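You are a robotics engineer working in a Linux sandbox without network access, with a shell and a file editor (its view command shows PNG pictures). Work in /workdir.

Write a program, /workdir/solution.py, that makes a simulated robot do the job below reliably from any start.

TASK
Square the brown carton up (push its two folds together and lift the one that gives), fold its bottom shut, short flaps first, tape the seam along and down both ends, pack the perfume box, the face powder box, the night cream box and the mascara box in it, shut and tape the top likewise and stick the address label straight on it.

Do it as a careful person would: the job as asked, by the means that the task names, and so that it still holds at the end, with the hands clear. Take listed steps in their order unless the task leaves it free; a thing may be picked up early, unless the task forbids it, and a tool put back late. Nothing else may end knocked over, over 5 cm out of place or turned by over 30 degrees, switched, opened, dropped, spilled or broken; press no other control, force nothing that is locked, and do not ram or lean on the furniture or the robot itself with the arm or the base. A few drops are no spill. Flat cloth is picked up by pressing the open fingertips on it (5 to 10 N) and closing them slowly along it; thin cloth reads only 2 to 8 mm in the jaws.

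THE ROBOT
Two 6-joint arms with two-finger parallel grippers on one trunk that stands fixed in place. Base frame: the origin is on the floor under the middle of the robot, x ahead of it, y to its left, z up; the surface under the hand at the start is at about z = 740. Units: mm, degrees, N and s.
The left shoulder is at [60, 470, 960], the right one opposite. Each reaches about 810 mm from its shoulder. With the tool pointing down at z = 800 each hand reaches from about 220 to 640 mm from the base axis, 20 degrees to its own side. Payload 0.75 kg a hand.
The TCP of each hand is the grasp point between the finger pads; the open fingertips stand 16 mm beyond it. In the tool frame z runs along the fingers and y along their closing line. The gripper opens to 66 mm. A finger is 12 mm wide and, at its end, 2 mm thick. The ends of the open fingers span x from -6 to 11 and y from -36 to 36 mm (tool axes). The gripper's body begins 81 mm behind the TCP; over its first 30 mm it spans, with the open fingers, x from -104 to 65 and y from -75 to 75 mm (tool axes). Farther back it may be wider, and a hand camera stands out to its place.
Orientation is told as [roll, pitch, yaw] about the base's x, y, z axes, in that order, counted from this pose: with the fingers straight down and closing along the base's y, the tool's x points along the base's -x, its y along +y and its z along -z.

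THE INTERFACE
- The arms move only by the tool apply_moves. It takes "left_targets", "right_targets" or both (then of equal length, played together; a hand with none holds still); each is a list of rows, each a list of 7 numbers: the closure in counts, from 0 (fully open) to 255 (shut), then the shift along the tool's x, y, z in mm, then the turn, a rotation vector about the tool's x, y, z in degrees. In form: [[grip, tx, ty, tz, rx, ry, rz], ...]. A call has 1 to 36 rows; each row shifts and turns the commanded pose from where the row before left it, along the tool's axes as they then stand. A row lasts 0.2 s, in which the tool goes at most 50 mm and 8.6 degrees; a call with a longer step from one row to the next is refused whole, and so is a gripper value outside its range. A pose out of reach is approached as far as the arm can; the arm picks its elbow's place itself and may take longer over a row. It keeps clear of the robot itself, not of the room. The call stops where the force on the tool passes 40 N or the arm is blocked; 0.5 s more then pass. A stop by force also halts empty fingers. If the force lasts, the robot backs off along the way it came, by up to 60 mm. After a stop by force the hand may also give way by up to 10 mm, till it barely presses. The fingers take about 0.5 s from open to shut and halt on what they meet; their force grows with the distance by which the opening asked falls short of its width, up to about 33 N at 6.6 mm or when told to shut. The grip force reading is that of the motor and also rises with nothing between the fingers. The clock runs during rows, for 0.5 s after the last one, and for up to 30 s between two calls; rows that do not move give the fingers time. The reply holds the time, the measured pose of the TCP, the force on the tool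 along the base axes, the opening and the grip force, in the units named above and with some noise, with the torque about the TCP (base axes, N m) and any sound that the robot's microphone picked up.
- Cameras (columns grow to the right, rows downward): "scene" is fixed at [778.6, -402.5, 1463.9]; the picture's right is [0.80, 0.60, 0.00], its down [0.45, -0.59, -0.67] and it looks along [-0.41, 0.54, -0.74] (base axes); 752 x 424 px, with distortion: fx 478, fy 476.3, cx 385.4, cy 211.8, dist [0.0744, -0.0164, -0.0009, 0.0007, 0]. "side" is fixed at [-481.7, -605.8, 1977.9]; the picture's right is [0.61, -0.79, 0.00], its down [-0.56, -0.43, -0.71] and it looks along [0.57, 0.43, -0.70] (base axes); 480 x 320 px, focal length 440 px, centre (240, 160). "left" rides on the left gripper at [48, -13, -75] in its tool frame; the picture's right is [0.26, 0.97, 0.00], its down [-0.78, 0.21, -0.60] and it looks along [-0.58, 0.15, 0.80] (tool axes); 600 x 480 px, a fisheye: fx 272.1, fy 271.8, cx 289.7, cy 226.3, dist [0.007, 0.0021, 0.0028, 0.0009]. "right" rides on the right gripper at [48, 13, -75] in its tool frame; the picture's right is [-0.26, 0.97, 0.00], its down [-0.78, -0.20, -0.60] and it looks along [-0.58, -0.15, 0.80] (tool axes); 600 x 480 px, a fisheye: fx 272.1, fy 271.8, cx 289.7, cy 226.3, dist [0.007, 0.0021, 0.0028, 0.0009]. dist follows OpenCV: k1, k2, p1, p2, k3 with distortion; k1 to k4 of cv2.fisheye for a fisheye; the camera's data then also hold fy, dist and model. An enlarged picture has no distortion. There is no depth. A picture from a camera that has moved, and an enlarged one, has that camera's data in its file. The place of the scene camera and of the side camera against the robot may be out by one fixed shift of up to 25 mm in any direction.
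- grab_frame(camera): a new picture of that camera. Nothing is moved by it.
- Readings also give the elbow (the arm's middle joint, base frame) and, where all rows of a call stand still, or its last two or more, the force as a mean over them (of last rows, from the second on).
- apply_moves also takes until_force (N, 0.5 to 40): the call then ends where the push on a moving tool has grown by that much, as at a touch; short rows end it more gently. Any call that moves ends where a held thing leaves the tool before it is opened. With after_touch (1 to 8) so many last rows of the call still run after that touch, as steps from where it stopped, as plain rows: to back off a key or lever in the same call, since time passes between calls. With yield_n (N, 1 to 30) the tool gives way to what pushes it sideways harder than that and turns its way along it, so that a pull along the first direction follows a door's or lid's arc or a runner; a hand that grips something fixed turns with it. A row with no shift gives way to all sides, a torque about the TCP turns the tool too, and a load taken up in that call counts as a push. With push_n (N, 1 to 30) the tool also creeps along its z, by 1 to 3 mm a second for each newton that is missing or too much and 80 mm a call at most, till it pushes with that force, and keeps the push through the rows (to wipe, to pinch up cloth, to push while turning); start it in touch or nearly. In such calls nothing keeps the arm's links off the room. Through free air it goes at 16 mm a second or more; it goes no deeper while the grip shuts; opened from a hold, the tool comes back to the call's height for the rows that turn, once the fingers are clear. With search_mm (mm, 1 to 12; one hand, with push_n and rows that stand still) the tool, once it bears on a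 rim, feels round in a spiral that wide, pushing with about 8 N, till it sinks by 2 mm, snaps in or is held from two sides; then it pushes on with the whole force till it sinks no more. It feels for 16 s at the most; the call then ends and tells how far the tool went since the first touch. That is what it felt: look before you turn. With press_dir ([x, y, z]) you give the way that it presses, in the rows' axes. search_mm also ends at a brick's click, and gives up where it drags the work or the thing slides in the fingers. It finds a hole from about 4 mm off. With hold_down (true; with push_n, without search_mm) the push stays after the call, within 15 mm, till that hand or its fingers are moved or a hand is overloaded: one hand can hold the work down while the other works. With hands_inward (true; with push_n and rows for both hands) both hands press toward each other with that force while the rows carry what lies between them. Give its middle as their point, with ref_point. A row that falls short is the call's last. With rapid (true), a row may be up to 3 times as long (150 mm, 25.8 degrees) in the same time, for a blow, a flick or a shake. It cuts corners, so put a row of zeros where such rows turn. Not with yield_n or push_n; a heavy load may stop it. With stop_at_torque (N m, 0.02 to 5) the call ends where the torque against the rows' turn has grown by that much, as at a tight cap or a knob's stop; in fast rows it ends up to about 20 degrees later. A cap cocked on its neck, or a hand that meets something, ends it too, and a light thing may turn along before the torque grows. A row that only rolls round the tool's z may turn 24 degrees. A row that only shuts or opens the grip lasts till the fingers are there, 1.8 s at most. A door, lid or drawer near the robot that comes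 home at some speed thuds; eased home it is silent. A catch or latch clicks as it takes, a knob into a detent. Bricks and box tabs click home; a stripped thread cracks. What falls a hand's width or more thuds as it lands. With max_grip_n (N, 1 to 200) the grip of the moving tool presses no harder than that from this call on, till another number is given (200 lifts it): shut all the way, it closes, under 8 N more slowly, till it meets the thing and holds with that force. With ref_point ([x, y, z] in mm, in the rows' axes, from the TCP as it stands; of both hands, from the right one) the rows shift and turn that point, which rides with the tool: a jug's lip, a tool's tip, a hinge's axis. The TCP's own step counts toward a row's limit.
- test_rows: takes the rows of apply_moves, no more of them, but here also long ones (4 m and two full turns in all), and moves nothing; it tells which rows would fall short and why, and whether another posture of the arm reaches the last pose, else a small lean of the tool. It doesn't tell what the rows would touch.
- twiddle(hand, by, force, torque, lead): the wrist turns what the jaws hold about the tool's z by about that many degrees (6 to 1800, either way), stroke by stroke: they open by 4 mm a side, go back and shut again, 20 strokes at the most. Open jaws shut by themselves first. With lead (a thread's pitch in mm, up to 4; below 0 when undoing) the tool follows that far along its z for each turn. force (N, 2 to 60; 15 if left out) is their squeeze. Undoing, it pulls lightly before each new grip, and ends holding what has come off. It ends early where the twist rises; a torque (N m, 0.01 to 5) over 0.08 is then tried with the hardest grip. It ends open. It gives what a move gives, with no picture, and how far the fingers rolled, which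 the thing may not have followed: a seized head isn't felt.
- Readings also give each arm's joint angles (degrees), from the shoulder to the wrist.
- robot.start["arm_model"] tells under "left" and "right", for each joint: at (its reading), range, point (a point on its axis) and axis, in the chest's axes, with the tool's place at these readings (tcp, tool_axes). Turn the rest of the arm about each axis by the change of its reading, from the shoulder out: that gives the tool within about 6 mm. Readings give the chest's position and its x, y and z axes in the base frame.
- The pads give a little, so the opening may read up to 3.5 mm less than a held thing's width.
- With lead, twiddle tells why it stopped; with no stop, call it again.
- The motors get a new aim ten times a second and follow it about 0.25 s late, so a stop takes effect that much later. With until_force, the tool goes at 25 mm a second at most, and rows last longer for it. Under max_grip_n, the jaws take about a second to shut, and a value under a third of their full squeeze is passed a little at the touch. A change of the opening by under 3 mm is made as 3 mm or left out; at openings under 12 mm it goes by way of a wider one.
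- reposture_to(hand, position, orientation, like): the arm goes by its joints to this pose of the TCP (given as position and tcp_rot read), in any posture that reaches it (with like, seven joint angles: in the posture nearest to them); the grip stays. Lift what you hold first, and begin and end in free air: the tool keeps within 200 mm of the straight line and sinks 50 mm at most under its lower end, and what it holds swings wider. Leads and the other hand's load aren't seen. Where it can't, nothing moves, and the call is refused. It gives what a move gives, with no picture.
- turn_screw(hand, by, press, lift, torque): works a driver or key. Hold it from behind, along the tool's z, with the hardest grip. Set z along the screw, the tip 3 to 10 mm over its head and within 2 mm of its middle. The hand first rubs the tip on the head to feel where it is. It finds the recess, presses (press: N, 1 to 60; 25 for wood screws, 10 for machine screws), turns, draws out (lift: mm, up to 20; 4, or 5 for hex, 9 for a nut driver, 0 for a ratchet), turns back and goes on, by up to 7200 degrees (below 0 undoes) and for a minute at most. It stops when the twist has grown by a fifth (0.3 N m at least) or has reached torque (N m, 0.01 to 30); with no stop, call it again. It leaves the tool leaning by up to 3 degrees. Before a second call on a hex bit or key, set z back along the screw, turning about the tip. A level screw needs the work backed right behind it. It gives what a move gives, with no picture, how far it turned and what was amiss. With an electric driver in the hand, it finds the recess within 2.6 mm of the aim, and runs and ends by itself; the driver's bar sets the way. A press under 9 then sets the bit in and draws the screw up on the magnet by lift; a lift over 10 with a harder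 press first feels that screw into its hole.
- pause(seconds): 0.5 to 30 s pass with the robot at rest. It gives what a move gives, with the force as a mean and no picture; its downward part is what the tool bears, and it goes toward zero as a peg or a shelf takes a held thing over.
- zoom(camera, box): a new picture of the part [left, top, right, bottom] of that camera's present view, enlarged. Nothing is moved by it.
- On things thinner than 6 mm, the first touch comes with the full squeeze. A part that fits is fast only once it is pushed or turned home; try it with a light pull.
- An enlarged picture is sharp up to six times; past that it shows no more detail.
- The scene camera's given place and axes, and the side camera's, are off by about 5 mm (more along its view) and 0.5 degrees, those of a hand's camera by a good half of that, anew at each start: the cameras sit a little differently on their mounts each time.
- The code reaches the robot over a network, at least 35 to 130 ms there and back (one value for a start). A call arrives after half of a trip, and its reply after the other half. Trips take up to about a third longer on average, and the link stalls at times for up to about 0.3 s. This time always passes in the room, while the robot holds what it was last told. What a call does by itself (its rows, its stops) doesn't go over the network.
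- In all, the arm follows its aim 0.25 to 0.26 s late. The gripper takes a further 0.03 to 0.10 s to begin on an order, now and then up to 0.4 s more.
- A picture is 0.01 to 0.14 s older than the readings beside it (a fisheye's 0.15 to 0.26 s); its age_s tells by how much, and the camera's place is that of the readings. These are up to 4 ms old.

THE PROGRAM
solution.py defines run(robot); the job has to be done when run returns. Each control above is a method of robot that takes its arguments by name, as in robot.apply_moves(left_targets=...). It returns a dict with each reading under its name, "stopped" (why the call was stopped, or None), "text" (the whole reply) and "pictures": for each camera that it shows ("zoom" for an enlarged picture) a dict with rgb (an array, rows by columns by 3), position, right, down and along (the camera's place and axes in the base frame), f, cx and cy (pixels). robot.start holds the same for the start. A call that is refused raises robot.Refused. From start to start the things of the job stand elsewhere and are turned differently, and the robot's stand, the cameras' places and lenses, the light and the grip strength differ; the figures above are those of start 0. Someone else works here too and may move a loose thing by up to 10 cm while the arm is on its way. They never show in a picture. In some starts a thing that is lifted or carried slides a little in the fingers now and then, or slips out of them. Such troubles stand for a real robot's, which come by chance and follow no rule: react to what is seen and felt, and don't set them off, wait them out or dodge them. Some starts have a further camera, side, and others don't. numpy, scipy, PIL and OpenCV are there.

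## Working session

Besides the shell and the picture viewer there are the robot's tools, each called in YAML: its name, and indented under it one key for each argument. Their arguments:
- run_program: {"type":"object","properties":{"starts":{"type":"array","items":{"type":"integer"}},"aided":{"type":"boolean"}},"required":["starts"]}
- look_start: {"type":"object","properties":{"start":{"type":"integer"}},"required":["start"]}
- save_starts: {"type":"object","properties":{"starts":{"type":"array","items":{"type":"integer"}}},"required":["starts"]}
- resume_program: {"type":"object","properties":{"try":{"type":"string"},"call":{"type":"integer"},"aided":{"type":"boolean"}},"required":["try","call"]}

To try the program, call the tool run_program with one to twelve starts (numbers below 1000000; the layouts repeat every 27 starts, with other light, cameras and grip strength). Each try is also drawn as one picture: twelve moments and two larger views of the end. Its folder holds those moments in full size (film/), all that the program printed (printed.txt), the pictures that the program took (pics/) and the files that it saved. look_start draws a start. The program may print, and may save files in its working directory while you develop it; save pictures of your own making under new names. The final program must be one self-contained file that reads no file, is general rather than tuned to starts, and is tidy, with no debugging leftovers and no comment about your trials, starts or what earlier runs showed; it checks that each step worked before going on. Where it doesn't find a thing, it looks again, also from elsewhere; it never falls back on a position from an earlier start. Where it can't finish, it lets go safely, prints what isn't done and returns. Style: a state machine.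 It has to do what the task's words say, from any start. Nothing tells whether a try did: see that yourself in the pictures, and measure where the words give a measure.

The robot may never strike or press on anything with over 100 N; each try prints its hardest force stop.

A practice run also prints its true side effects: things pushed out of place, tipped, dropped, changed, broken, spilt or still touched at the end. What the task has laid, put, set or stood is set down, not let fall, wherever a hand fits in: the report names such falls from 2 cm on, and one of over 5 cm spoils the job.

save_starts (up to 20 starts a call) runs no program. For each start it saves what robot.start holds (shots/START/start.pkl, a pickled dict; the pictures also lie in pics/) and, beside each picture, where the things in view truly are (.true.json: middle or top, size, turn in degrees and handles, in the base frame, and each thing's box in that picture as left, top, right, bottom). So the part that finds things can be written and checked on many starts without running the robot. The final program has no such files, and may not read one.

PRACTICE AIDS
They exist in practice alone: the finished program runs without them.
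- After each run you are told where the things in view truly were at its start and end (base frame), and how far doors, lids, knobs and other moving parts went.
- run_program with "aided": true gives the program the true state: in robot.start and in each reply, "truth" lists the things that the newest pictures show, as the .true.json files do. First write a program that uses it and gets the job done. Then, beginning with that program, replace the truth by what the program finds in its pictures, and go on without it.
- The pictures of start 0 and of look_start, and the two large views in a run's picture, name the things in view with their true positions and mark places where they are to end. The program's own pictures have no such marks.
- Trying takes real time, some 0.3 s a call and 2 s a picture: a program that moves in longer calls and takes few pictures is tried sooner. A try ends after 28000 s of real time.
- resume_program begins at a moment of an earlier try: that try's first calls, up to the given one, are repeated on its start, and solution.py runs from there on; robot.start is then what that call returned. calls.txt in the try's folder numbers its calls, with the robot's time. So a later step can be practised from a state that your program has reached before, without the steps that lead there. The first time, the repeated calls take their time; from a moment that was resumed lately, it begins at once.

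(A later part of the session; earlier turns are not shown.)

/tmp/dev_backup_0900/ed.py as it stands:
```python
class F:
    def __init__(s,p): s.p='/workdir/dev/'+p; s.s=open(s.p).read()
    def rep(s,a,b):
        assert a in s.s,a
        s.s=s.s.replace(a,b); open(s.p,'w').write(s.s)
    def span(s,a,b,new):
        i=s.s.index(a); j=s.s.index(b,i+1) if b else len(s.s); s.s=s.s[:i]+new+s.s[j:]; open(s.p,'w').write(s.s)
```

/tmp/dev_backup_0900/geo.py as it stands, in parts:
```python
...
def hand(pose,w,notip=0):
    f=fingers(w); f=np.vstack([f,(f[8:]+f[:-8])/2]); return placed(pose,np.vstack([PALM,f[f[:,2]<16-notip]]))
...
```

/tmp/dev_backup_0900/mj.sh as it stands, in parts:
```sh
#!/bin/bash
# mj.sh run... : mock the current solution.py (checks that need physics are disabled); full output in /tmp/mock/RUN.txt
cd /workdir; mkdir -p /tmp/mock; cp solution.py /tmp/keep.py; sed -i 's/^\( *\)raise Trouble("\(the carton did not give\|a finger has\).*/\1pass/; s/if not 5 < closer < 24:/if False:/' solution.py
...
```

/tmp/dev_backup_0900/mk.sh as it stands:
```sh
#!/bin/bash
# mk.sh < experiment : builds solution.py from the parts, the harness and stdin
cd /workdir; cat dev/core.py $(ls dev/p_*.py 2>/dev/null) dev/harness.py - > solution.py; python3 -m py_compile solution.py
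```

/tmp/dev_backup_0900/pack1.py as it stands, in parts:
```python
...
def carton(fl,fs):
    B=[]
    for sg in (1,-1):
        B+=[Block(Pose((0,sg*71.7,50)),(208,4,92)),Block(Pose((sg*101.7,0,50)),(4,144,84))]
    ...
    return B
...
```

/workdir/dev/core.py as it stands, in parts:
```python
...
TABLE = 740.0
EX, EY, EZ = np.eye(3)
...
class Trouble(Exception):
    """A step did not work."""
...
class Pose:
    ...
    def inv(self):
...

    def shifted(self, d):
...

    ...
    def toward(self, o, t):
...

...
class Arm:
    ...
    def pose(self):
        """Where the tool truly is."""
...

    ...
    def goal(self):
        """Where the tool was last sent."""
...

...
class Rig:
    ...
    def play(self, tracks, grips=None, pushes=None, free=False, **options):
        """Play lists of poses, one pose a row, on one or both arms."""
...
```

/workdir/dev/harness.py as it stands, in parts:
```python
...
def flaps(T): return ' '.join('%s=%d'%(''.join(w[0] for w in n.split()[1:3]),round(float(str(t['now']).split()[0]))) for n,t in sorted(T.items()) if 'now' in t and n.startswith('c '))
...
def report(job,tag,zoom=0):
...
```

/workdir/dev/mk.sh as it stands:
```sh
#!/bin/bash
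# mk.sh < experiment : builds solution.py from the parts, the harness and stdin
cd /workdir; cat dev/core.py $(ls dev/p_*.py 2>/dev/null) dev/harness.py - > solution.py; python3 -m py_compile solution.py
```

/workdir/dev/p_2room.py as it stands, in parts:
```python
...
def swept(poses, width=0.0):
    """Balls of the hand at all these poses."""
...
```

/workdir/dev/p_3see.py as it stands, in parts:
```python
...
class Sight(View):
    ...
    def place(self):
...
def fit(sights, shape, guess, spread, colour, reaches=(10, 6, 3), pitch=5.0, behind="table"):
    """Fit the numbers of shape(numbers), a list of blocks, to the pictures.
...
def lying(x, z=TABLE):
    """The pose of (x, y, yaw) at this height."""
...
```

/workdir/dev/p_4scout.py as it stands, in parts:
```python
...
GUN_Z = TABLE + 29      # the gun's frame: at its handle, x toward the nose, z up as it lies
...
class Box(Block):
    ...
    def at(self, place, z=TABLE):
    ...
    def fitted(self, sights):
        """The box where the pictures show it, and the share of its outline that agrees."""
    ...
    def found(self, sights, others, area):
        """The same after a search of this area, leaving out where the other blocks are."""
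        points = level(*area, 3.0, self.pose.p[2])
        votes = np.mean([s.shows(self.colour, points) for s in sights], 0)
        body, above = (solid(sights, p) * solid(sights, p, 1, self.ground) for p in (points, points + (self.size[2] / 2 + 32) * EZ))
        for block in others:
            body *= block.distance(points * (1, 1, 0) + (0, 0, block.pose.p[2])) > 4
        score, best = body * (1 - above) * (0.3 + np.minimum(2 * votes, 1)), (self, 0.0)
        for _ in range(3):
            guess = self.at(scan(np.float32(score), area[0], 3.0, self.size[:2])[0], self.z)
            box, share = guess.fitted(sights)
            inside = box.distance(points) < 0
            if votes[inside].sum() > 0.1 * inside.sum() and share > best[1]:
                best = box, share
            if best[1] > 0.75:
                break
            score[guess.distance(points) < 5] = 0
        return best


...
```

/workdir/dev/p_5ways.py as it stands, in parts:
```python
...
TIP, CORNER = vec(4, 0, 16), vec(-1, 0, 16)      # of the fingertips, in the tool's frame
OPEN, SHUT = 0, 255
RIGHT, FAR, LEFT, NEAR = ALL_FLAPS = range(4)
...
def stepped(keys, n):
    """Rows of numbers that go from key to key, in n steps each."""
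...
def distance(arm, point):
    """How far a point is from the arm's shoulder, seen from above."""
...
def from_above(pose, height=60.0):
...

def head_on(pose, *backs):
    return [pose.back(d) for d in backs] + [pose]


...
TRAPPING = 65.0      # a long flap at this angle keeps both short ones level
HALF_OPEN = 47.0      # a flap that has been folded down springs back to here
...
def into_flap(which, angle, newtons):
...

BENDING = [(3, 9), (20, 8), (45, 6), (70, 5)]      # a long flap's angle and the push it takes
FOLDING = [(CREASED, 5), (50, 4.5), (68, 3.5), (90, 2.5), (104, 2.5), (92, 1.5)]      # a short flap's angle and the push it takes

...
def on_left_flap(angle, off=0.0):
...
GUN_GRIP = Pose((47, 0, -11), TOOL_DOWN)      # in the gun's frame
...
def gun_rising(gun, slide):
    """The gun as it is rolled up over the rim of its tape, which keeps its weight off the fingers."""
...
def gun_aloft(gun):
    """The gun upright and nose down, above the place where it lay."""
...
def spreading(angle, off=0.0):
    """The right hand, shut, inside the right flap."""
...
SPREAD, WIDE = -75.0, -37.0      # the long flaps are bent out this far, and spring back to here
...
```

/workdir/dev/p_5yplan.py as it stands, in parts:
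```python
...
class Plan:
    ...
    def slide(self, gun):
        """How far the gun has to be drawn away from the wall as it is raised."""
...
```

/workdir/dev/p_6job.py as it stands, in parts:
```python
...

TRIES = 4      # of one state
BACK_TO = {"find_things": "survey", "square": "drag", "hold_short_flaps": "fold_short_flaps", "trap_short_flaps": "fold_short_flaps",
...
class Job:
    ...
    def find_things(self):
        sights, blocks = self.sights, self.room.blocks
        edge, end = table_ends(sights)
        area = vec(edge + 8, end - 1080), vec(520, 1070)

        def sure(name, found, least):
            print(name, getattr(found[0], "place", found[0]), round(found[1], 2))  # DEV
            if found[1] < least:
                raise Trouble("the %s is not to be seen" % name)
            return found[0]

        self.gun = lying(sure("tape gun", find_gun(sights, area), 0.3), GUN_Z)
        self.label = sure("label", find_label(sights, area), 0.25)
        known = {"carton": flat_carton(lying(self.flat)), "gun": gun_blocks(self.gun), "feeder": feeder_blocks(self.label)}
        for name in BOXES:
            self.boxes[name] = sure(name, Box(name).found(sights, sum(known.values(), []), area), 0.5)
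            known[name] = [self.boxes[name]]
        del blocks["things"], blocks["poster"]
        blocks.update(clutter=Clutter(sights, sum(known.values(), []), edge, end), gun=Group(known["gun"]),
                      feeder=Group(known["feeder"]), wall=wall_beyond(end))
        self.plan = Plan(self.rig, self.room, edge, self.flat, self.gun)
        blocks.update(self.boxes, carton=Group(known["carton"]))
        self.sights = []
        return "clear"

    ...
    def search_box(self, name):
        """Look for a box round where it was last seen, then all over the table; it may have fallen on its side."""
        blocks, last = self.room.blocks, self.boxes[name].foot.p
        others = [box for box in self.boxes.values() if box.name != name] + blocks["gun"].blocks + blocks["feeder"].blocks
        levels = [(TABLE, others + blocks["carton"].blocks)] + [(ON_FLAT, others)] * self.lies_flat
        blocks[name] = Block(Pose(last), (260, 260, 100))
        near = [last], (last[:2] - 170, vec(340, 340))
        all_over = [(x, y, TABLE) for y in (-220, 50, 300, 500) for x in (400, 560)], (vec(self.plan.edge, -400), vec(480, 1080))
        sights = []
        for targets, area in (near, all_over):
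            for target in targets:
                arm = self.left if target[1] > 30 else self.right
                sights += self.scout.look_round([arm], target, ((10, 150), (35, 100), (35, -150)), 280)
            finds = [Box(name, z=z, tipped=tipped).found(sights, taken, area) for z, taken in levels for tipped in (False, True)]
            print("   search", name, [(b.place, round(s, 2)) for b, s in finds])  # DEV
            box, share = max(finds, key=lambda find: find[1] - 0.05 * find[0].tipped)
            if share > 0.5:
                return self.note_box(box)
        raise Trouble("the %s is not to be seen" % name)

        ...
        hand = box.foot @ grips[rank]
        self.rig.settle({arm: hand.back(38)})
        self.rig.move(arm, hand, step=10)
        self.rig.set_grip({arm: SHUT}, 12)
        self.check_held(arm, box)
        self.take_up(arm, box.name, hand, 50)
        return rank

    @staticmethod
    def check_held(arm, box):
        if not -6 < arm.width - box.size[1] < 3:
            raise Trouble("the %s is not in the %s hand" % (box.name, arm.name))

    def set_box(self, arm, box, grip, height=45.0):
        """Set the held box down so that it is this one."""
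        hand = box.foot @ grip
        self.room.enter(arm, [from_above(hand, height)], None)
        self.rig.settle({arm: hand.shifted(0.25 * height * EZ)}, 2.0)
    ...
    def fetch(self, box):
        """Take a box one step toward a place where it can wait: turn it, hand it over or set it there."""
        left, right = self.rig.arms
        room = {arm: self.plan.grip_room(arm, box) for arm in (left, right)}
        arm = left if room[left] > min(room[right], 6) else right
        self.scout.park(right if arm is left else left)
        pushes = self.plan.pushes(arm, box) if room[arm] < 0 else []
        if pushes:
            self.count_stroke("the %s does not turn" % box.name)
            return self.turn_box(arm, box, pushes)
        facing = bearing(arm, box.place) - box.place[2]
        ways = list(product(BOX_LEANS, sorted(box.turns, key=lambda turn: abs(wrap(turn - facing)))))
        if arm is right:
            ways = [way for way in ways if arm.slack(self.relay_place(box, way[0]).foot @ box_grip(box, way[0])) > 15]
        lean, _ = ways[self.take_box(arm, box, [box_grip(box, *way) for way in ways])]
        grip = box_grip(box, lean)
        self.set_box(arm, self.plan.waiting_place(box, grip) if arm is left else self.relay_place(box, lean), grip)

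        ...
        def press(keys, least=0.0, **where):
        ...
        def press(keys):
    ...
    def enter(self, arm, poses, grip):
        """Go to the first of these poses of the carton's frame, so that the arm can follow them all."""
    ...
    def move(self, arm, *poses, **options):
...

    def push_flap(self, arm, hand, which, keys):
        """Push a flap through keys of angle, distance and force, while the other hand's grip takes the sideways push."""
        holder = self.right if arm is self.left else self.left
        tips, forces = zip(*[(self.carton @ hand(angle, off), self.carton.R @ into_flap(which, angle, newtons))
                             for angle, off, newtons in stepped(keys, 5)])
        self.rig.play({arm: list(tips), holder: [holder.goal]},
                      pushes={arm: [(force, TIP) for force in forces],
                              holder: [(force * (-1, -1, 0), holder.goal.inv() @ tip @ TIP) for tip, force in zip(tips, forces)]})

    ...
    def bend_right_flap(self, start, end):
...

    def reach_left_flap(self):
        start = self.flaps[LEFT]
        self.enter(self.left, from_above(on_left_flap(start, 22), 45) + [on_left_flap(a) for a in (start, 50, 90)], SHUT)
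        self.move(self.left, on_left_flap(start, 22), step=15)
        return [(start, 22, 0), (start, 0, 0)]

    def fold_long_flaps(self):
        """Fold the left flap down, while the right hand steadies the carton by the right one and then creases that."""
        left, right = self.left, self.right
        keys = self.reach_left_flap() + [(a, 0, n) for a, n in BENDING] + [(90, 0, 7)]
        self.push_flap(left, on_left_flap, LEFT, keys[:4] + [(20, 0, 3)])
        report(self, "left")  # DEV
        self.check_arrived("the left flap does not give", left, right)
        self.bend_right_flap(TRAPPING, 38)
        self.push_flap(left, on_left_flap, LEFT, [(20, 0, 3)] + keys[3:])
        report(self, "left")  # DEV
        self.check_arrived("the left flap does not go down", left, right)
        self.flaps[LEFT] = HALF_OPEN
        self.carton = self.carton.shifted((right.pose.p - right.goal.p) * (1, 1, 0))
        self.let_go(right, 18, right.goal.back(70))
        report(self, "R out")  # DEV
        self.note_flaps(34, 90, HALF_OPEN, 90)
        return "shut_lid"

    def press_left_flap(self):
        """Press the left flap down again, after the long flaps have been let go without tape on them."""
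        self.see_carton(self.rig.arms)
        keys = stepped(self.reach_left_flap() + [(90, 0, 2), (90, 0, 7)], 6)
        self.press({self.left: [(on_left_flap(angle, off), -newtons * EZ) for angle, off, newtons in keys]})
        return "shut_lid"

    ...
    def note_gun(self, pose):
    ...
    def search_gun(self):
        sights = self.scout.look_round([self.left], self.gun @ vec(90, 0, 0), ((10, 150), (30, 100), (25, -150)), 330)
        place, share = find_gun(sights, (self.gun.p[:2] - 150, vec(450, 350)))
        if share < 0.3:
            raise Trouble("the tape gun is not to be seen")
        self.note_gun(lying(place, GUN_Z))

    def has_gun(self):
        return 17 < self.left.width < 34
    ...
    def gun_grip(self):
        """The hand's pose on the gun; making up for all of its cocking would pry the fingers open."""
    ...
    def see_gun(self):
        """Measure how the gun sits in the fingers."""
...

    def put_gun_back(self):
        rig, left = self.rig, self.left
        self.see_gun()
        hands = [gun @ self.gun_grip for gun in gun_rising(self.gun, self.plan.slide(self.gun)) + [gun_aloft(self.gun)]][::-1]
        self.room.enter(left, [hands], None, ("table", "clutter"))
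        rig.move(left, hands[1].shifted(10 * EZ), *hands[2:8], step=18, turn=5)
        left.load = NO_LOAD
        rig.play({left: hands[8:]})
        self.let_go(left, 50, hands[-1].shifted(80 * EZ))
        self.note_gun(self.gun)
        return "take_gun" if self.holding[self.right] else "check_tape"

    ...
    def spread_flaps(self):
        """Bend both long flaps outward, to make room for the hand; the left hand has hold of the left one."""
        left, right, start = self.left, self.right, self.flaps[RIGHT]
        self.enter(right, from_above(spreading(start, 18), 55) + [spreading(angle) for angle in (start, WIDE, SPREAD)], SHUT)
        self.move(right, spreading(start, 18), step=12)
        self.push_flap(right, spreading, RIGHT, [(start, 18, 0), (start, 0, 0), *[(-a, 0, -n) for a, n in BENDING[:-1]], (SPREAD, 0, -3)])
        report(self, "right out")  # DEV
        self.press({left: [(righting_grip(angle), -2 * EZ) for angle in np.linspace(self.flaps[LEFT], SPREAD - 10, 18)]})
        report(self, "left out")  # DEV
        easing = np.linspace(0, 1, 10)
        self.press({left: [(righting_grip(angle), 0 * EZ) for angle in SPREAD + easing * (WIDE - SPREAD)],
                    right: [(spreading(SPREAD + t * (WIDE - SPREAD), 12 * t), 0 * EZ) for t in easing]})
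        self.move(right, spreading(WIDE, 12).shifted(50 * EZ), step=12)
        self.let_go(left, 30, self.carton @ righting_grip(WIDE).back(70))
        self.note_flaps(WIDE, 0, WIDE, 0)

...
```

View /workdir/v/a.png

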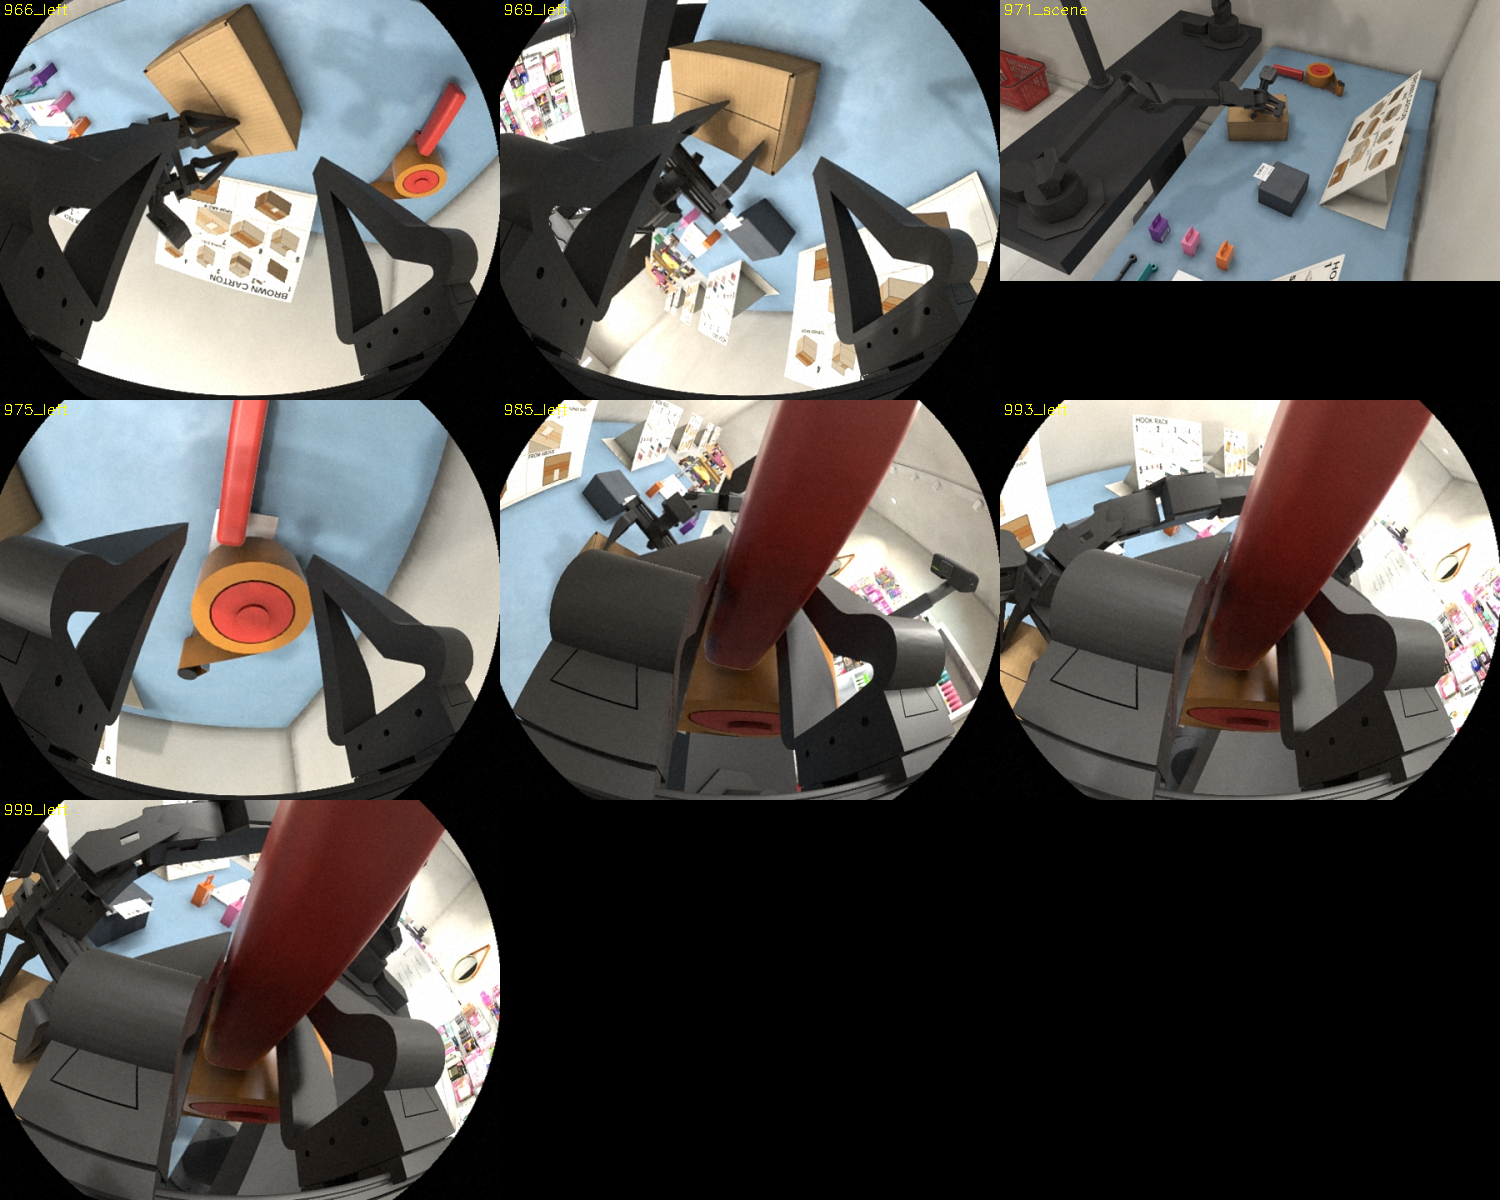

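```bash
cd /workdir/dev; python3 - <<'E'
from ed import F
f=F('p_6job.py')
f.span('''    def push_flap(self, arm, hand, which, keys):''','''    @staticmethod
    def check_arrived''','''    def push_flap(self, arm, hand, which, start, end, newtons):
        """Push a flap on, with as much force as it takes, while the other hand's grip bears the sideways push; returns the force."""
        holder = self.right if arm is self.left else self.left
        angles = [*np.linspace(start, end, int(abs(end - start) / 9) + 2), end]
        for leg in zip(angles, angles[1:]):
            tips = [self.carton @ hand(angle) for angle in np.linspace(*leg, 3)[1:]]
            way = self.carton.R @ into_flap(which, leg[1], 1.0)
            self.rig.play({arm: tips, holder: [holder.goal]},
                          pushes={arm: (newtons * way, TIP), holder: (newtons * way * (-1, -1, 0), holder.goal.inv() @ tips[-1] @ TIP)})
            behind = arm.goal @ TIP - arm.pose @ TIP + (holder.pose.p - holder.goal.p) * (1, 1, 0)
            print(" %d:%.1f(%d,%d)" % (leg[1], newtons, (arm.goal @ TIP - arm.pose @ TIP) @ way, (holder.pose.p - holder.goal.p) @ way), end="")  # DEV
            newtons = np.clip(newtons + behind @ way / 6, -14, 14)
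        return newtons

''')
f.span('''    def reach_left_flap(self):''','''        self.flaps[LEFT] = HALF_OPEN''','''    def reach_left_flap(self):
        """Bring the left hand up to the left flap; returns that flap's angle."""
        start = self.flaps[LEFT]
        self.enter(self.left, from_above(on_left_flap(start, 22), 45) + [on_left_flap(a) for a in (start, 50, 90)], SHUT)
        self.move(self.left, on_left_flap(start, 22), step=15)
        self.move(self.left, on_left_flap(start), step=5)
        return start

    def fold_long_flaps(self):
        """Fold the left flap down, while the right hand steadies the carton by the right one and makes way with it."""
        left, right = self.left, self.right
        start = self.reach_left_flap()
        newtons = self.push_flap(left, on_left_flap, LEFT, start, max(start, 30), 2.0 if self.turned else 5.0)
        report(self, "left")  # DEV
        self.check_arrived("the left flap does not give", left)
        self.bend_right_flap(TRAPPING, 38)
        self.push_flap(left, on_left_flap, LEFT, max(start, 30), 80, newtons)
        self.press({left: [(on_left_flap(angle), -7 * EZ) for angle in (83, 87, 90)], right: [(self.carton.inv() @ right.goal, 0 * EZ)]})
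        report(self, "left")  # DEV
        self.check_arrived("the left flap does not go down", left)
''')
f.rep('''        keys = stepped(self.reach_left_flap() + [(90, 0, 2), (90, 0, 7)], 6)
        self.press({self.left: [(on_left_flap(angle, off), -newtons * EZ) for angle, off, newtons in keys]})''','''        keys = stepped([(self.reach_left_flap(), 0), (90, 2), (90, 7)], 6)
        self.press({self.left: [(on_left_flap(angle), -newtons * EZ) for angle, newtons in keys]})''')
f.rep('''        self.push_flap(right, spreading, RIGHT, [(start, 18, 0), (start, 0, 0), *[(-a, 0, -n) for a, n in BENDING[:-1]], (SPREAD, 0, -3)])
''','''        self.move(right, spreading(start), step=4)
        self.push_flap(right, spreading, RIGHT, start, SPREAD, -5.0)
''')
# gun
f.span('''    def put_gun_back(self):''','''        rig.move(left, hands[1].shifted(10 * EZ)''','''    def put_gun_back(self):
        """Roll the gun down onto its side where it was found."""
        rig, left, gun = self.rig, self.left, self.gun_home
        self.see_gun()
        guns = [gun_aloft(gun)] + gun_rising(gun, self.plan.slide(gun))[::-1]
        paths = [[off_the_table(pose @ self.gun_grip.toward(GUN_GRIP, share)) for pose in guns] for share in (0, 0.5, 1)]
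        hands = paths[self.room.enter(left, paths, None, ("table", "clutter"))]
''')
f.rep('''        self.note_gun(self.gun)
''','''        self.note_gun(gun)
''')
f.rep('''        self.gun = lying(sure(''','''        self.gun = self.gun_home = lying(sure(''')
f.rep('''            raise Trouble("the tape gun is not to be seen")
        self.note_gun(lying(place, GUN_Z))
''','''            raise Trouble("the tape gun is not to be seen")
        self.gun_home = lying(place, GUN_Z)
        self.note_gun(self.gun_home)
''')
# boxes
f.rep('''        arm = left if room[left] > min(room[right], 6) else right
''','''        arm = left if room[left] > min(room[right], 6) else right
        if room[arm] < 0:
            arm = left if box.place[1] > 0 else right
''')
f.rep('''            box, share = max(finds, key=lambda find: find[1] - 0.05 * find[0].tipped)
''','''            finds = [(box, share) for box, share in finds if box.z == TABLE or blocks["carton"].distance(box.foot.p) < 10]
            box, share = max(finds, key=lambda find: find[1] - 0.05 * find[0].tipped)
''')
f.rep('[(b.place, round(s, 2)) for b, s in finds])','*["%s %.2f" % (b.place.round(), s) for b, s in finds])')
f.rep('TRIES = 4 ','TRIES = 5 ')
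f=F('p_4scout.py')
f.rep('''            box, share = guess.fitted(sights)
''','''            box, share = max((guess.at(guess.place + (0, 0, turn), self.z).fitted(sights) for turn in (0, 30, -30)), key=lambda fit: fit[1])
''')
f=F('p_5ways.py')
f.rep('''BENDING = [(3, 9), (20, 8), (45, 6), (70, 5)]      # a long flap's angle and the push it takes
''','')
f.rep('''def head_on(pose, *backs):''','''def off_the_table(hand):
    """The hand's pose, raised if its fingertips would press on the table."""
    return hand.shifted(max(TABLE - swept([hand], 20)[:, 2].min(), 0) * EZ)


def head_on(pose, *backs):''')
E
sed -n 1,32p harness.py; sed -n 79,126p harness.py; grep -n "^== \(set_upright\|fold_long\|put_gun\)" ../runs/115_start{27,69,77,31}/printed.txt
```

```text
# ---- dev only
import pickle, time, os, glob, io, traceback
np.set_printoptions(precision=1,suppress=True,linewidth=220)
Pose.__repr__=lambda s:'%s z%s y%s'%(s.p.round(1),(s.R[:,2]*100).round(),(s.R[:,1]*100).round())
class Dev:
    """wraps the robot: counts calls, keeps pictures and truth"""
    def __init__(s,robot): s.r=robot; s.start=robot.start; s.Refused=robot.Refused; s.n=0; s.T={}; s.shots=[]; s.heard=[]; s.t=0; s.said=[]
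    def __getattr__(s,k):
        f=getattr(s.r,k)
        def call(**a):
            s.n+=1; r=f(**a); s.t=r.get('time_s',s.t)
            if r.get('pictures') and r.get('truth'): s.last={t['name'].replace('brown carton','c'):t for t in r['truth']}; s.T.update(s.last)
            s.heard+=[l.replace('heard: ','') for l in r.get('text','').split('\n') if l.startswith('heard')]
            if r.get('stopped'): print('   [%d stop: %s]'%(s.n,str(r['stopped'])[:70]))
            return r
        return call
class Saver(pickle.Pickler):
    def persistent_id(s,o):
        if isinstance(o,type) and globals().get(o.__name__) is o: return o.__name__
        if isinstance(o,Dev): return 'DEV'
class Loader(pickle.Unpickler):
    def persistent_load(s,k): return globals()[k]
_sight=Sight.__init__
def sight(self,picture,arm):
    _sight(self,picture,arm)
    self.png,self.meta,self.w=cv2.imencode('.png',picture['rgb'])[1],{k:v for k,v in picture.items() if k!='rgb'},arm.width
    if 'DEV' in globals(): DEV.shots.append(dict(n=DEV.n,state=JOB.state,arm=arm.name,q=arm.q.copy(),reading=(arm.reading.p,arm.reading.R),offset=arm.offset.copy(),skew=arm.skew.copy(),width=arm.width,tone=arm.table_tone,
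        meta={k:v for k,v in picture.items() if k!='rgb'},png=self.png,truth=getattr(DEV,'last',{})))
Sight.__init__=sight
def _get(s): return s.png,s.meta,s.arm,s.q,s.mount,s.hidden.astype(bool).tobytes()[:0],s.w
def snapshot(job):
    b=io.BytesIO(); Saver(b).dump(job); pickle.dump((DEV.n,DEV.t,job.state,np.r_[job.left.q,job.right.q],job.start_id),open('snap_%03d.key'%DEV.n,'wb')); open('snap_%03d.job'%DEV.n,'wb').write(b.getvalue())
def restore(robot):
    q=np.r_[robot.start['left_joint angles'],robot.start['right_joint angles']][[0,1,3,4,5,6,7,8,10,11,12,13]] if 'left_joint angles' in robot.start else None
    best=None
    for f in sorted(glob.glob('/workdir/runs/*/snap_*.key'))[::-1]:
        n,t,state,qq,sid=pickle.load(open(f,'rb')); d=abs(t-robot.start['time_s'])*.3+np.abs(q-qq).sum()
        if best is None or d<best[0]-.01: best=d,f,n,t
    print('restored',best); DEV.n,DEV.t=best[2:]
    job=Loader(open(best[1][:-3]+'job','rb')).load()
    for k,v in Job(DEV).__dict__.items() if 'arm_model' in robot.start else (('troubles',Counter()),('taken',{}),('strokes',0),('holding',dict.fromkeys(job.rig.arms))):
        if k not in job.__dict__: setattr(job,k,dict.fromkeys(job.rig.arms) if k=='holding' else v)
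    job.__dict__.pop('gun_grip',None)
    if job.state=='tape': job.state='start_tape'
    if not hasattr(job,'to_do'): job.to_do=[]
    if not hasattr(job.rig,'heard'): job.rig.heard=Counter()
    if not hasattr(job,'stance'): job.stance=Pose(ON_FLAPS*EZ)
    if hasattr(job,'plan'): job.plan.__dict__.pop('slide',None)
    for x in getattr(job,'sights',[]): wake(x)
    if not hasattr(job,'piles'): job.piles=Counter()
    if not hasattr(job,'boxes'): job.boxes={}
    for n,b in list(job.boxes.items()):
        if isinstance(b,Pose): job.note_box(Box(n,place_of(b),b.p[2]))
    for a in job.rig.arms:
        if not hasattr(a,'friction'): a.friction=vec(0.1, 0.65, 0.39, 0.14, 0.17, 0.17)
    return job
END=None; FIRST=None; LOUD=False
def before(job): pass
def after(job): pass
def run(robot):
    global DEV,JOB
    DEV=Dev(robot)
    if robot.start['time_s']>1: JOB=restore(robot); JOB.rig.note(robot.start)
    else:
        JOB=Job(DEV); JOB.start_id=0; JOB.views={k:View(v) for k,v in robot.start['pictures'].items()}
        for v in JOB.views.values(): v.rgb=None
    if FIRST: JOB.state=FIRST
    try:
        before(JOB)
        while JOB.state!=END and JOB.state!='done':
            t0=time.process_time(); print('== %s (call %d, %.0f s)'%(JOB.state,DEV.n,DEV.t))
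            if hasattr(JOB,'advance'): JOB.advance()
            else: JOB.state=getattr(JOB,JOB.state)()
            JOB.rig.note(DEV.pause(seconds=.5)); snapshot(JOB); after(JOB)
            if time.process_time()-t0>15: print('   cpu',round(time.process_time()-t0))
        print('== end at %s (call %d, %.0f s)'%(JOB.state,DEV.n,DEV.t),len(JOB.to_do),'to do')
    except Exception: print(''.join(l for l in traceback.format_exc().splitlines(1) if '^' not in l and '~~' not in l)[-600:],'call',DEV.n)
    pickle.dump(dict(shots=DEV.shots,start={k:v for k,v in robot.start.items() if k!='pictures'},offs=[(a.offset,a.skew) for a in JOB.rig.arms]),open('shots.pkl','wb')); print('-'*2100)
../runs/115_start27/printed.txt:98:== fold_long_flaps (call 402, 755 s)
../runs/115_start27/printed.txt:145:== put_gun_back (call 558, 964 s)
../runs/115_start27/printed.txt:158:== set_upright (call 609, 1080 s)
../runs/115_start27/printed.txt:219:== fold_long_flaps (call 860, 1523 s)
../runs/115_start69/printed.txt:104:== fold_long_flaps (call 427, 799 s)
../runs/115_start69/printed.txt:152:== put_gun_back (call 589, 1032 s)
../runs/115_start69/printed.txt:165:== set_upright (call 648, 1161 s)
../runs/115_start69/printed.txt:225:== fold_long_flaps (call 905, 1630 s)
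../runs/115_start77/printed.txt:88:== fold_long_flaps (call 355, 711 s)
../runs/115_start77/printed.txt:134:== put_gun_back (call 509, 931 s)
../runs/115_start77/printed.txt:147:== set_upright (call 566, 1056 s)
../runs/115_start77/printed.txt:207:== fold_long_flaps (call 819, 1516 s)
../runs/115_start31/printed.txt:105:== fold_long_flaps (call 415, 773 s)
../runs/115_start31/printed.txt:153:== put_gun_back (call 574, 989 s)
../runs/115_start31/printed.txt:166:== set_upright (call 628, 1107 s)
../runs/115_start31/printed.txt:226:== fold_long_flaps (call 880, 1544 s)
../runs/115_start31/printed.txt:273:== put_gun_back (call 1037, 1756 s)
../runs/115_start31/printed.txt:279:== put_gun_back (call 1050, 1782 s)
../runs/115_start31/printed.txt:283:== put_gun_back (call 1057, 1789 s)
```

```bash
cd /workdir; sed -i "s/    if not hasattr(job,'piles')/    if hasattr(job,'gun') and not hasattr(job,'gun_home'): job.gun_home=job.gun\n    if not hasattr(job,'piles')/" dev/harness.py; (echo "END='done'"; cat dev/std.txt) | dev/mk.sh; dev/mj.sh 115_start57 115_start56; (echo "END='take_gun'"; cat dev/std.txt) | dev/mk.sh
```

```text
-- 115_start57
turn_box: mascara box right [584.5 -57.6 137.5]
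square tight (6, 'feeder');== end at done (call 955, 1518 s) 0 to do
-- 115_start56
turn_box: face powder box right [629.7 -59.2 81.6]
== end at done (call 956, 1497 s) 0 to do
```

resume_program:
  try: "115_start77"
  call: 355
  aided: true

```text
start 77: the program ran to its end; ended at 791 s after 45 calls; force stops 0; side effects: pc carton back bottom is still touched; pc carton front bottom is still touched; picture: runs/116_start77/film.png
truly, at the start (base frame, mm): perfume box middle [291.0, 291.0, 757.0], turned 5.0 degrees; brown carton inside top [357.0, 144.0, 813.0], turned -93.0 degrees; face powder box middle [469.0, -153.0, 752.0], turned 93.0 degrees; night cream box middle [382.0, 387.0, 758.0], turned 132.0 degrees; mascara box middle [659.0, 105.0, 751.0], turned -132.0 degrees; address label middle [537.0, -133.0, 815.0], turned -103.0 degrees; brown carton back bottom flap middle [308.0, 6.0, 751.0], turned to 0.0 degrees (shut 90.0, open 0.0); brown carton right bottom flap middle [310.0, -24.0, 744.0], turned to -0.0 degrees (shut 90.0, open 0.0); brown carton back wall middle [389.0, 2.0, 751.0], turned to 178.0 degrees (shut 90.0, open 0.0); brown carton right wall middle [388.0, -28.0, 744.0], turned to 2.0 degrees (shut 90.0, open 0.0); brown carton left bottom flap middle [320.0, 176.0, 748.0], turned to 0.0 degrees (shut 90.0, open 0.0); brown carton left wall middle [398.0, 172.0, 748.0], turned to 2.0 degrees (shut 90.0, open 0.0); brown carton front bottom flap middle [315.0, 146.0, 742.0], turned to 0.0 degrees (shut 90.0, open 0.0); brown carton left top flap middle [475.0, 168.0, 748.0], turned to 0.0 degrees (shut 90.0, open 0.0); brown carton back top flap middle [470.0, -2.0, 751.0], turned to 0.0 degrees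 (shut 90.0, open 0.0); brown carton right top flap middle [465.0, -32.0, 744.0], turned to -0.0 degrees (shut 90.0, open 0.0)
truly, at the end (base frame, mm): brown carton middle [360.0, 164.0, 856.0], turned -157.0 degrees; perfume box middle [327.0, 466.0, 757.0], turned 89.0 degrees; brown carton inside top [387.0, 98.0, 896.0], turned -157.0 degrees; face powder box middle [314.0, 312.0, 752.0], turned -81.0 degrees; night cream box middle [382.0, 387.0, 758.0], turned 132.0 degrees; mascara box middle [368.0, 555.0, 751.0], turned -115.0 degrees; address label middle [652.0, -31.0, 740.0], turned 112.0 degrees; brown carton left bottom flap middle [448.0, 123.0, 898.0], turned to 90.0 degrees (shut 90.0, open 0.0); brown carton back bottom flap middle [401.0, 64.0, 902.0], turned to 90.3 degrees (shut 90.0, open 0.0); brown carton front bottom flap middle [374.0, 131.0, 902.0], turned to 90.3 degrees (shut 90.0, open 0.0); brown carton left wall middle [481.0, 136.0, 856.0], turned to 89.6 degrees (shut 90.0, open 0.0); brown carton back wall middle [414.0, 31.0, 856.0], turned to 90.4 degrees (shut 90.0, open 0.0); brown carton right bottom flap middle [326.0, 72.0, 898.0], turned to 90.0 degrees (shut 90.0, open 0.0); brown carton left top flap middle [482.0, 137.0, 779.0], turned to -1.2 degrees (shut 90.0, open 0.0); brown carton right wall middle [293.0, 58.0, 856.0], turned to 89.6 degrees (shut 90.0, open 0.0); brown carton back top flap middle [414.0, 31.0, 775.0], turned to -0.2 degrees (shut 90.0, open 0.0)
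truly, parts that move: brown carton back bottom flap turns from 90 (shut) to 0 (open) degrees: 0 at the start, -1.8 to 90.3 on the way, 90.3 at the end; brown carton right bottom flap turns from 90 (shut) to 0 (open) degrees: -0 at the start, -2.2 to 101.8 on the way, 90 at the end; brown carton back wall turns from 90 (shut) to 0 (open) degrees: 178 at the start, 45 to 178 on the way, 90.4 at the end; brown carton right wall turns from 90 (shut) to 0 (open) degrees: 2 at the start, 2 to 135 on the way, 89.6 at the end; brown carton left bottom flap turns from 90 (shut) to 0 (open) degrees: 0 at the start, 0 to 96.6 on the way, 90 at the end; brown carton left wall turns from 90 (shut) to 0 (open) degrees: 2 at the start, 2 to 135 on the way, 89.6 at the end; brown carton front bottom flap turns from 90 (shut) to 0 (open) degrees: 0 at the start, -1.5 to 90.3 on the way, 90.3 at the end; brown carton left top flap turns from 90 (shut) to 0 (open) degrees: 0 at the start, -1.3 to 0 on the way, -1.2 at the end
-50.] 162
  R held moved [-6. -2.  0.] [ 0. -0. -1.] bb=90 fb=90 lb=90 lw=90 rb=90 l [ 2. -4.  2.] F[-0. -1. -3.] w0.0 r [-1.  2.  3.] F[ 2.  1. 20.] w65.9
   carton [389.6  96.9  22.9  89.5  90.9  90.2  91.9  90. ] 0.97 [0.4 0.3 0.3 0.3 3.  3.  1.7 3. ]
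  true-seen [-2.1  1.2  0.1] [-0.2 -0.1 -0.5] bb=90 bt=0 bw=90 fb=90 lb=90 lt=-1 lw=90 rb=90 rw=90
== end at take_gun (call 400, 791 s) 7 to do
------------------------------------------------------------------------------------------------------------------------------------------------------------------------------------------------------------------------------------------------------------------------------------------------------------------------------------------------------------------------------------------------------------------------------------------------------------------------------------------------------------------------------------------------------------------------------------------------------------------------------------------------------------------------------------------------------------------------------------------------------------------------------------------------------------------------------------------------------------------------------------------------------------------------------------------------------------------------------------------------------------------------------------------------------------------------------------------------------------------------------------------------------------------------------------------------------------------------------------------------------------------------------------------------------------------------------------------------------------------------------------------------------------------------------------------------------------------------------------------------------------------------------------------------------------------------------------------------------------------------------------------------------------------------------------------------------------------------------------------------------------------------------------------------------------------------------------------------------------------------------------------------------------------------------------------------------------------------------------------------------------------------------------------------------------------------------------------------------------------------------------------------------------------------------------
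```

resume_program:
  try: "115_start77"
  call: 566
  aided: true

```text
start 77: the program ran to its end; ended at 1634 s after 324 calls; force stops 0; side effects: pc carton back top is still touched; pc carton front top is still touched; picture: runs/117_start77/film.png
truly, at the start (base frame, mm): perfume box middle [291.0, 291.0, 757.0], turned 5.0 degrees; brown carton inside top [357.0, 144.0, 813.0], turned -93.0 degrees; face powder box middle [469.0, -153.0, 752.0], turned 93.0 degrees; night cream box middle [382.0, 387.0, 758.0], turned 132.0 degrees; mascara box middle [659.0, 105.0, 751.0], turned -132.0 degrees; address label middle [537.0, -133.0, 815.0], turned -103.0 degrees; brown carton back bottom flap middle [308.0, 6.0, 751.0], turned to 0.0 degrees (shut 90.0, open 0.0); brown carton right bottom flap middle [310.0, -24.0, 744.0], turned to -0.0 degrees (shut 90.0, open 0.0); brown carton back wall middle [389.0, 2.0, 751.0], turned to 178.0 degrees (shut 90.0, open 0.0); brown carton right wall middle [388.0, -28.0, 744.0], turned to 2.0 degrees (shut 90.0, open 0.0); brown carton left bottom flap middle [320.0, 176.0, 748.0], turned to 0.0 degrees (shut 90.0, open 0.0); brown carton left wall middle [398.0, 172.0, 748.0], turned to 2.0 degrees (shut 90.0, open 0.0); brown carton front bottom flap middle [315.0, 146.0, 742.0], turned to 0.0 degrees (shut 90.0, open 0.0); brown carton left top flap middle [475.0, 168.0, 748.0], turned to 0.0 degrees (shut 90.0, open 0.0); brown carton back top flap middle [470.0, -2.0, 751.0], turned to 0.0 degrees (shut 90.0, open 0.0); brown carton right top flap middle [465.0, -32.0, 744.0], turned to -0.0 degrees (shut 90.0, open 0.0)
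truly, at the end (base frame, mm): brown carton middle [355.0, 167.0, 787.0], turned 20.0 degrees; address label middle [652.0, -31.0, 740.0], turned 112.0 degrees; brown carton right top flap middle [442.0, 122.0, 829.0], turned to 90.0 degrees (shut 90.0, open 0.0); brown carton back top flap middle [393.0, 66.0, 833.0], turned to 90.3 degrees (shut 90.0, open 0.0); brown carton front top flap middle [367.0, 133.0, 833.0], turned to 90.3 degrees (shut 90.0, open 0.0); brown carton right wall middle [476.0, 134.0, 787.0], turned to 89.4 degrees (shut 90.0, open 0.0); brown carton back wall middle [405.0, 32.0, 787.0], turned to 90.6 degrees (shut 90.0, open 0.0); brown carton left top flap middle [318.0, 77.0, 829.0], turned to 90.0 degrees (shut 90.0, open 0.0); brown carton left wall middle [284.0, 65.0, 787.0], turned to 89.4 degrees (shut 90.0, open 0.0); label feeder middle [598.0, -147.0, 777.0], turned -103.0 degrees; carton leaflet middle [821.0, 104.0, 873.0], turned -91.0 degrees; red tape gun middle [564.0, 514.0, 769.0], turned 9.0 degrees; pink sponge pack middle [455.0, -310.0, 785.0], turned -90.0 degrees; purple sponge pack middle [355.0, -310.0, 785.0], turned -90.0 degrees; orange sponge pack middle [555.0, -310.0, 785.0], turned -90.0 degrees
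truly, parts that move: brown carton back bottom flap turns from 90 (shut) to 0 (open) degrees: 0 at the start, 0 to 90.3 on the way, 90 at the end; brown carton right bottom flap turns from 90 (shut) to 0 (open) degrees: -0 at the start, -0 to 90 on the way, 89.7 at the end; brown carton back wall turns from 90 (shut) to 0 (open) degrees: 178 at the start, 90.6 to 178 on the way, 90.6 at the end; brown carton right wall turns from 90 (shut) to 0 (open) degrees: 2 at the start, 2 to 89.4 on the way, 89.4 at the end; brown carton left bottom flap turns from 90 (shut) to 0 (open) degrees: 0 at the start, 0 to 90 on the way, 89.7 at the end; brown carton left wall turns from 90 (shut) to 0 (open) degrees: 2 at the start, 2 to 89.4 on the way, 89.4 at the end; brown carton front bottom flap turns from 90 (shut) to 0 (open) degrees: 0 at the start, -1.5 to 90.3 on the way, 90 at the end; brown carton left top flap turns from 90 (shut) to 0 (open) degrees: 0 at the start, -1.2 to 98.4 on the way, 90 at the end
30. -57.] 125
  R held moved [-4.  1. -0.] [ 0.  0. -1.] bt=90 ft=90 lt=90 rt=90 l [-2.  1. -2.] F[ 3. -4. -2.] w0.0 r [ 3. -1.  3.] F[-4. -3. 17.] w65.9
   carton [381.3 100.6  19.6  91.1  91.8  90.2  90.7  90. ] 0.99 [0.3 0.3 0.2 0.4 2.4 3.  2.1 3. ]
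  true-seen [-1.3 -0.9 -0.3] [-0.3 -0.2  0.4] bb=90 bt=90 bw=91 ft=90 lt=90 lw=89 rb=90 rt=90 rw=89
== end at take_gun (call 890, 1634 s) 2 to do
------------------------------------------------------------------------------------------------------------------------------------------------------------------------------------------------------------------------------------------------------------------------------------------------------------------------------------------------------------------------------------------------------------------------------------------------------------------------------------------------------------------------------------------------------------------------------------------------------------------------------------------------------------------------------------------------------------------------------------------------------------------------------------------------------------------------------------------------------------------------------------------------------------------------------------------------------------------------------------------------------------------------------------------------------------------------------------------------------------------------------------------------------------------------------------------------------------------------------------------------------------------------------------------------------------------------------------------------------------------------------------------------------------------------------------------------------------------------------------------------------------------------------------------------------------------------------------------------------------------------------------------------------------------------------------------------------------------------------------------------------------------------------------------------------------------------------------------------------------------------------------------------------------------------------------------------------------------------------------------------------------------------------------------------------------------------------------------------------------------------------------------------------------------------------------
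```

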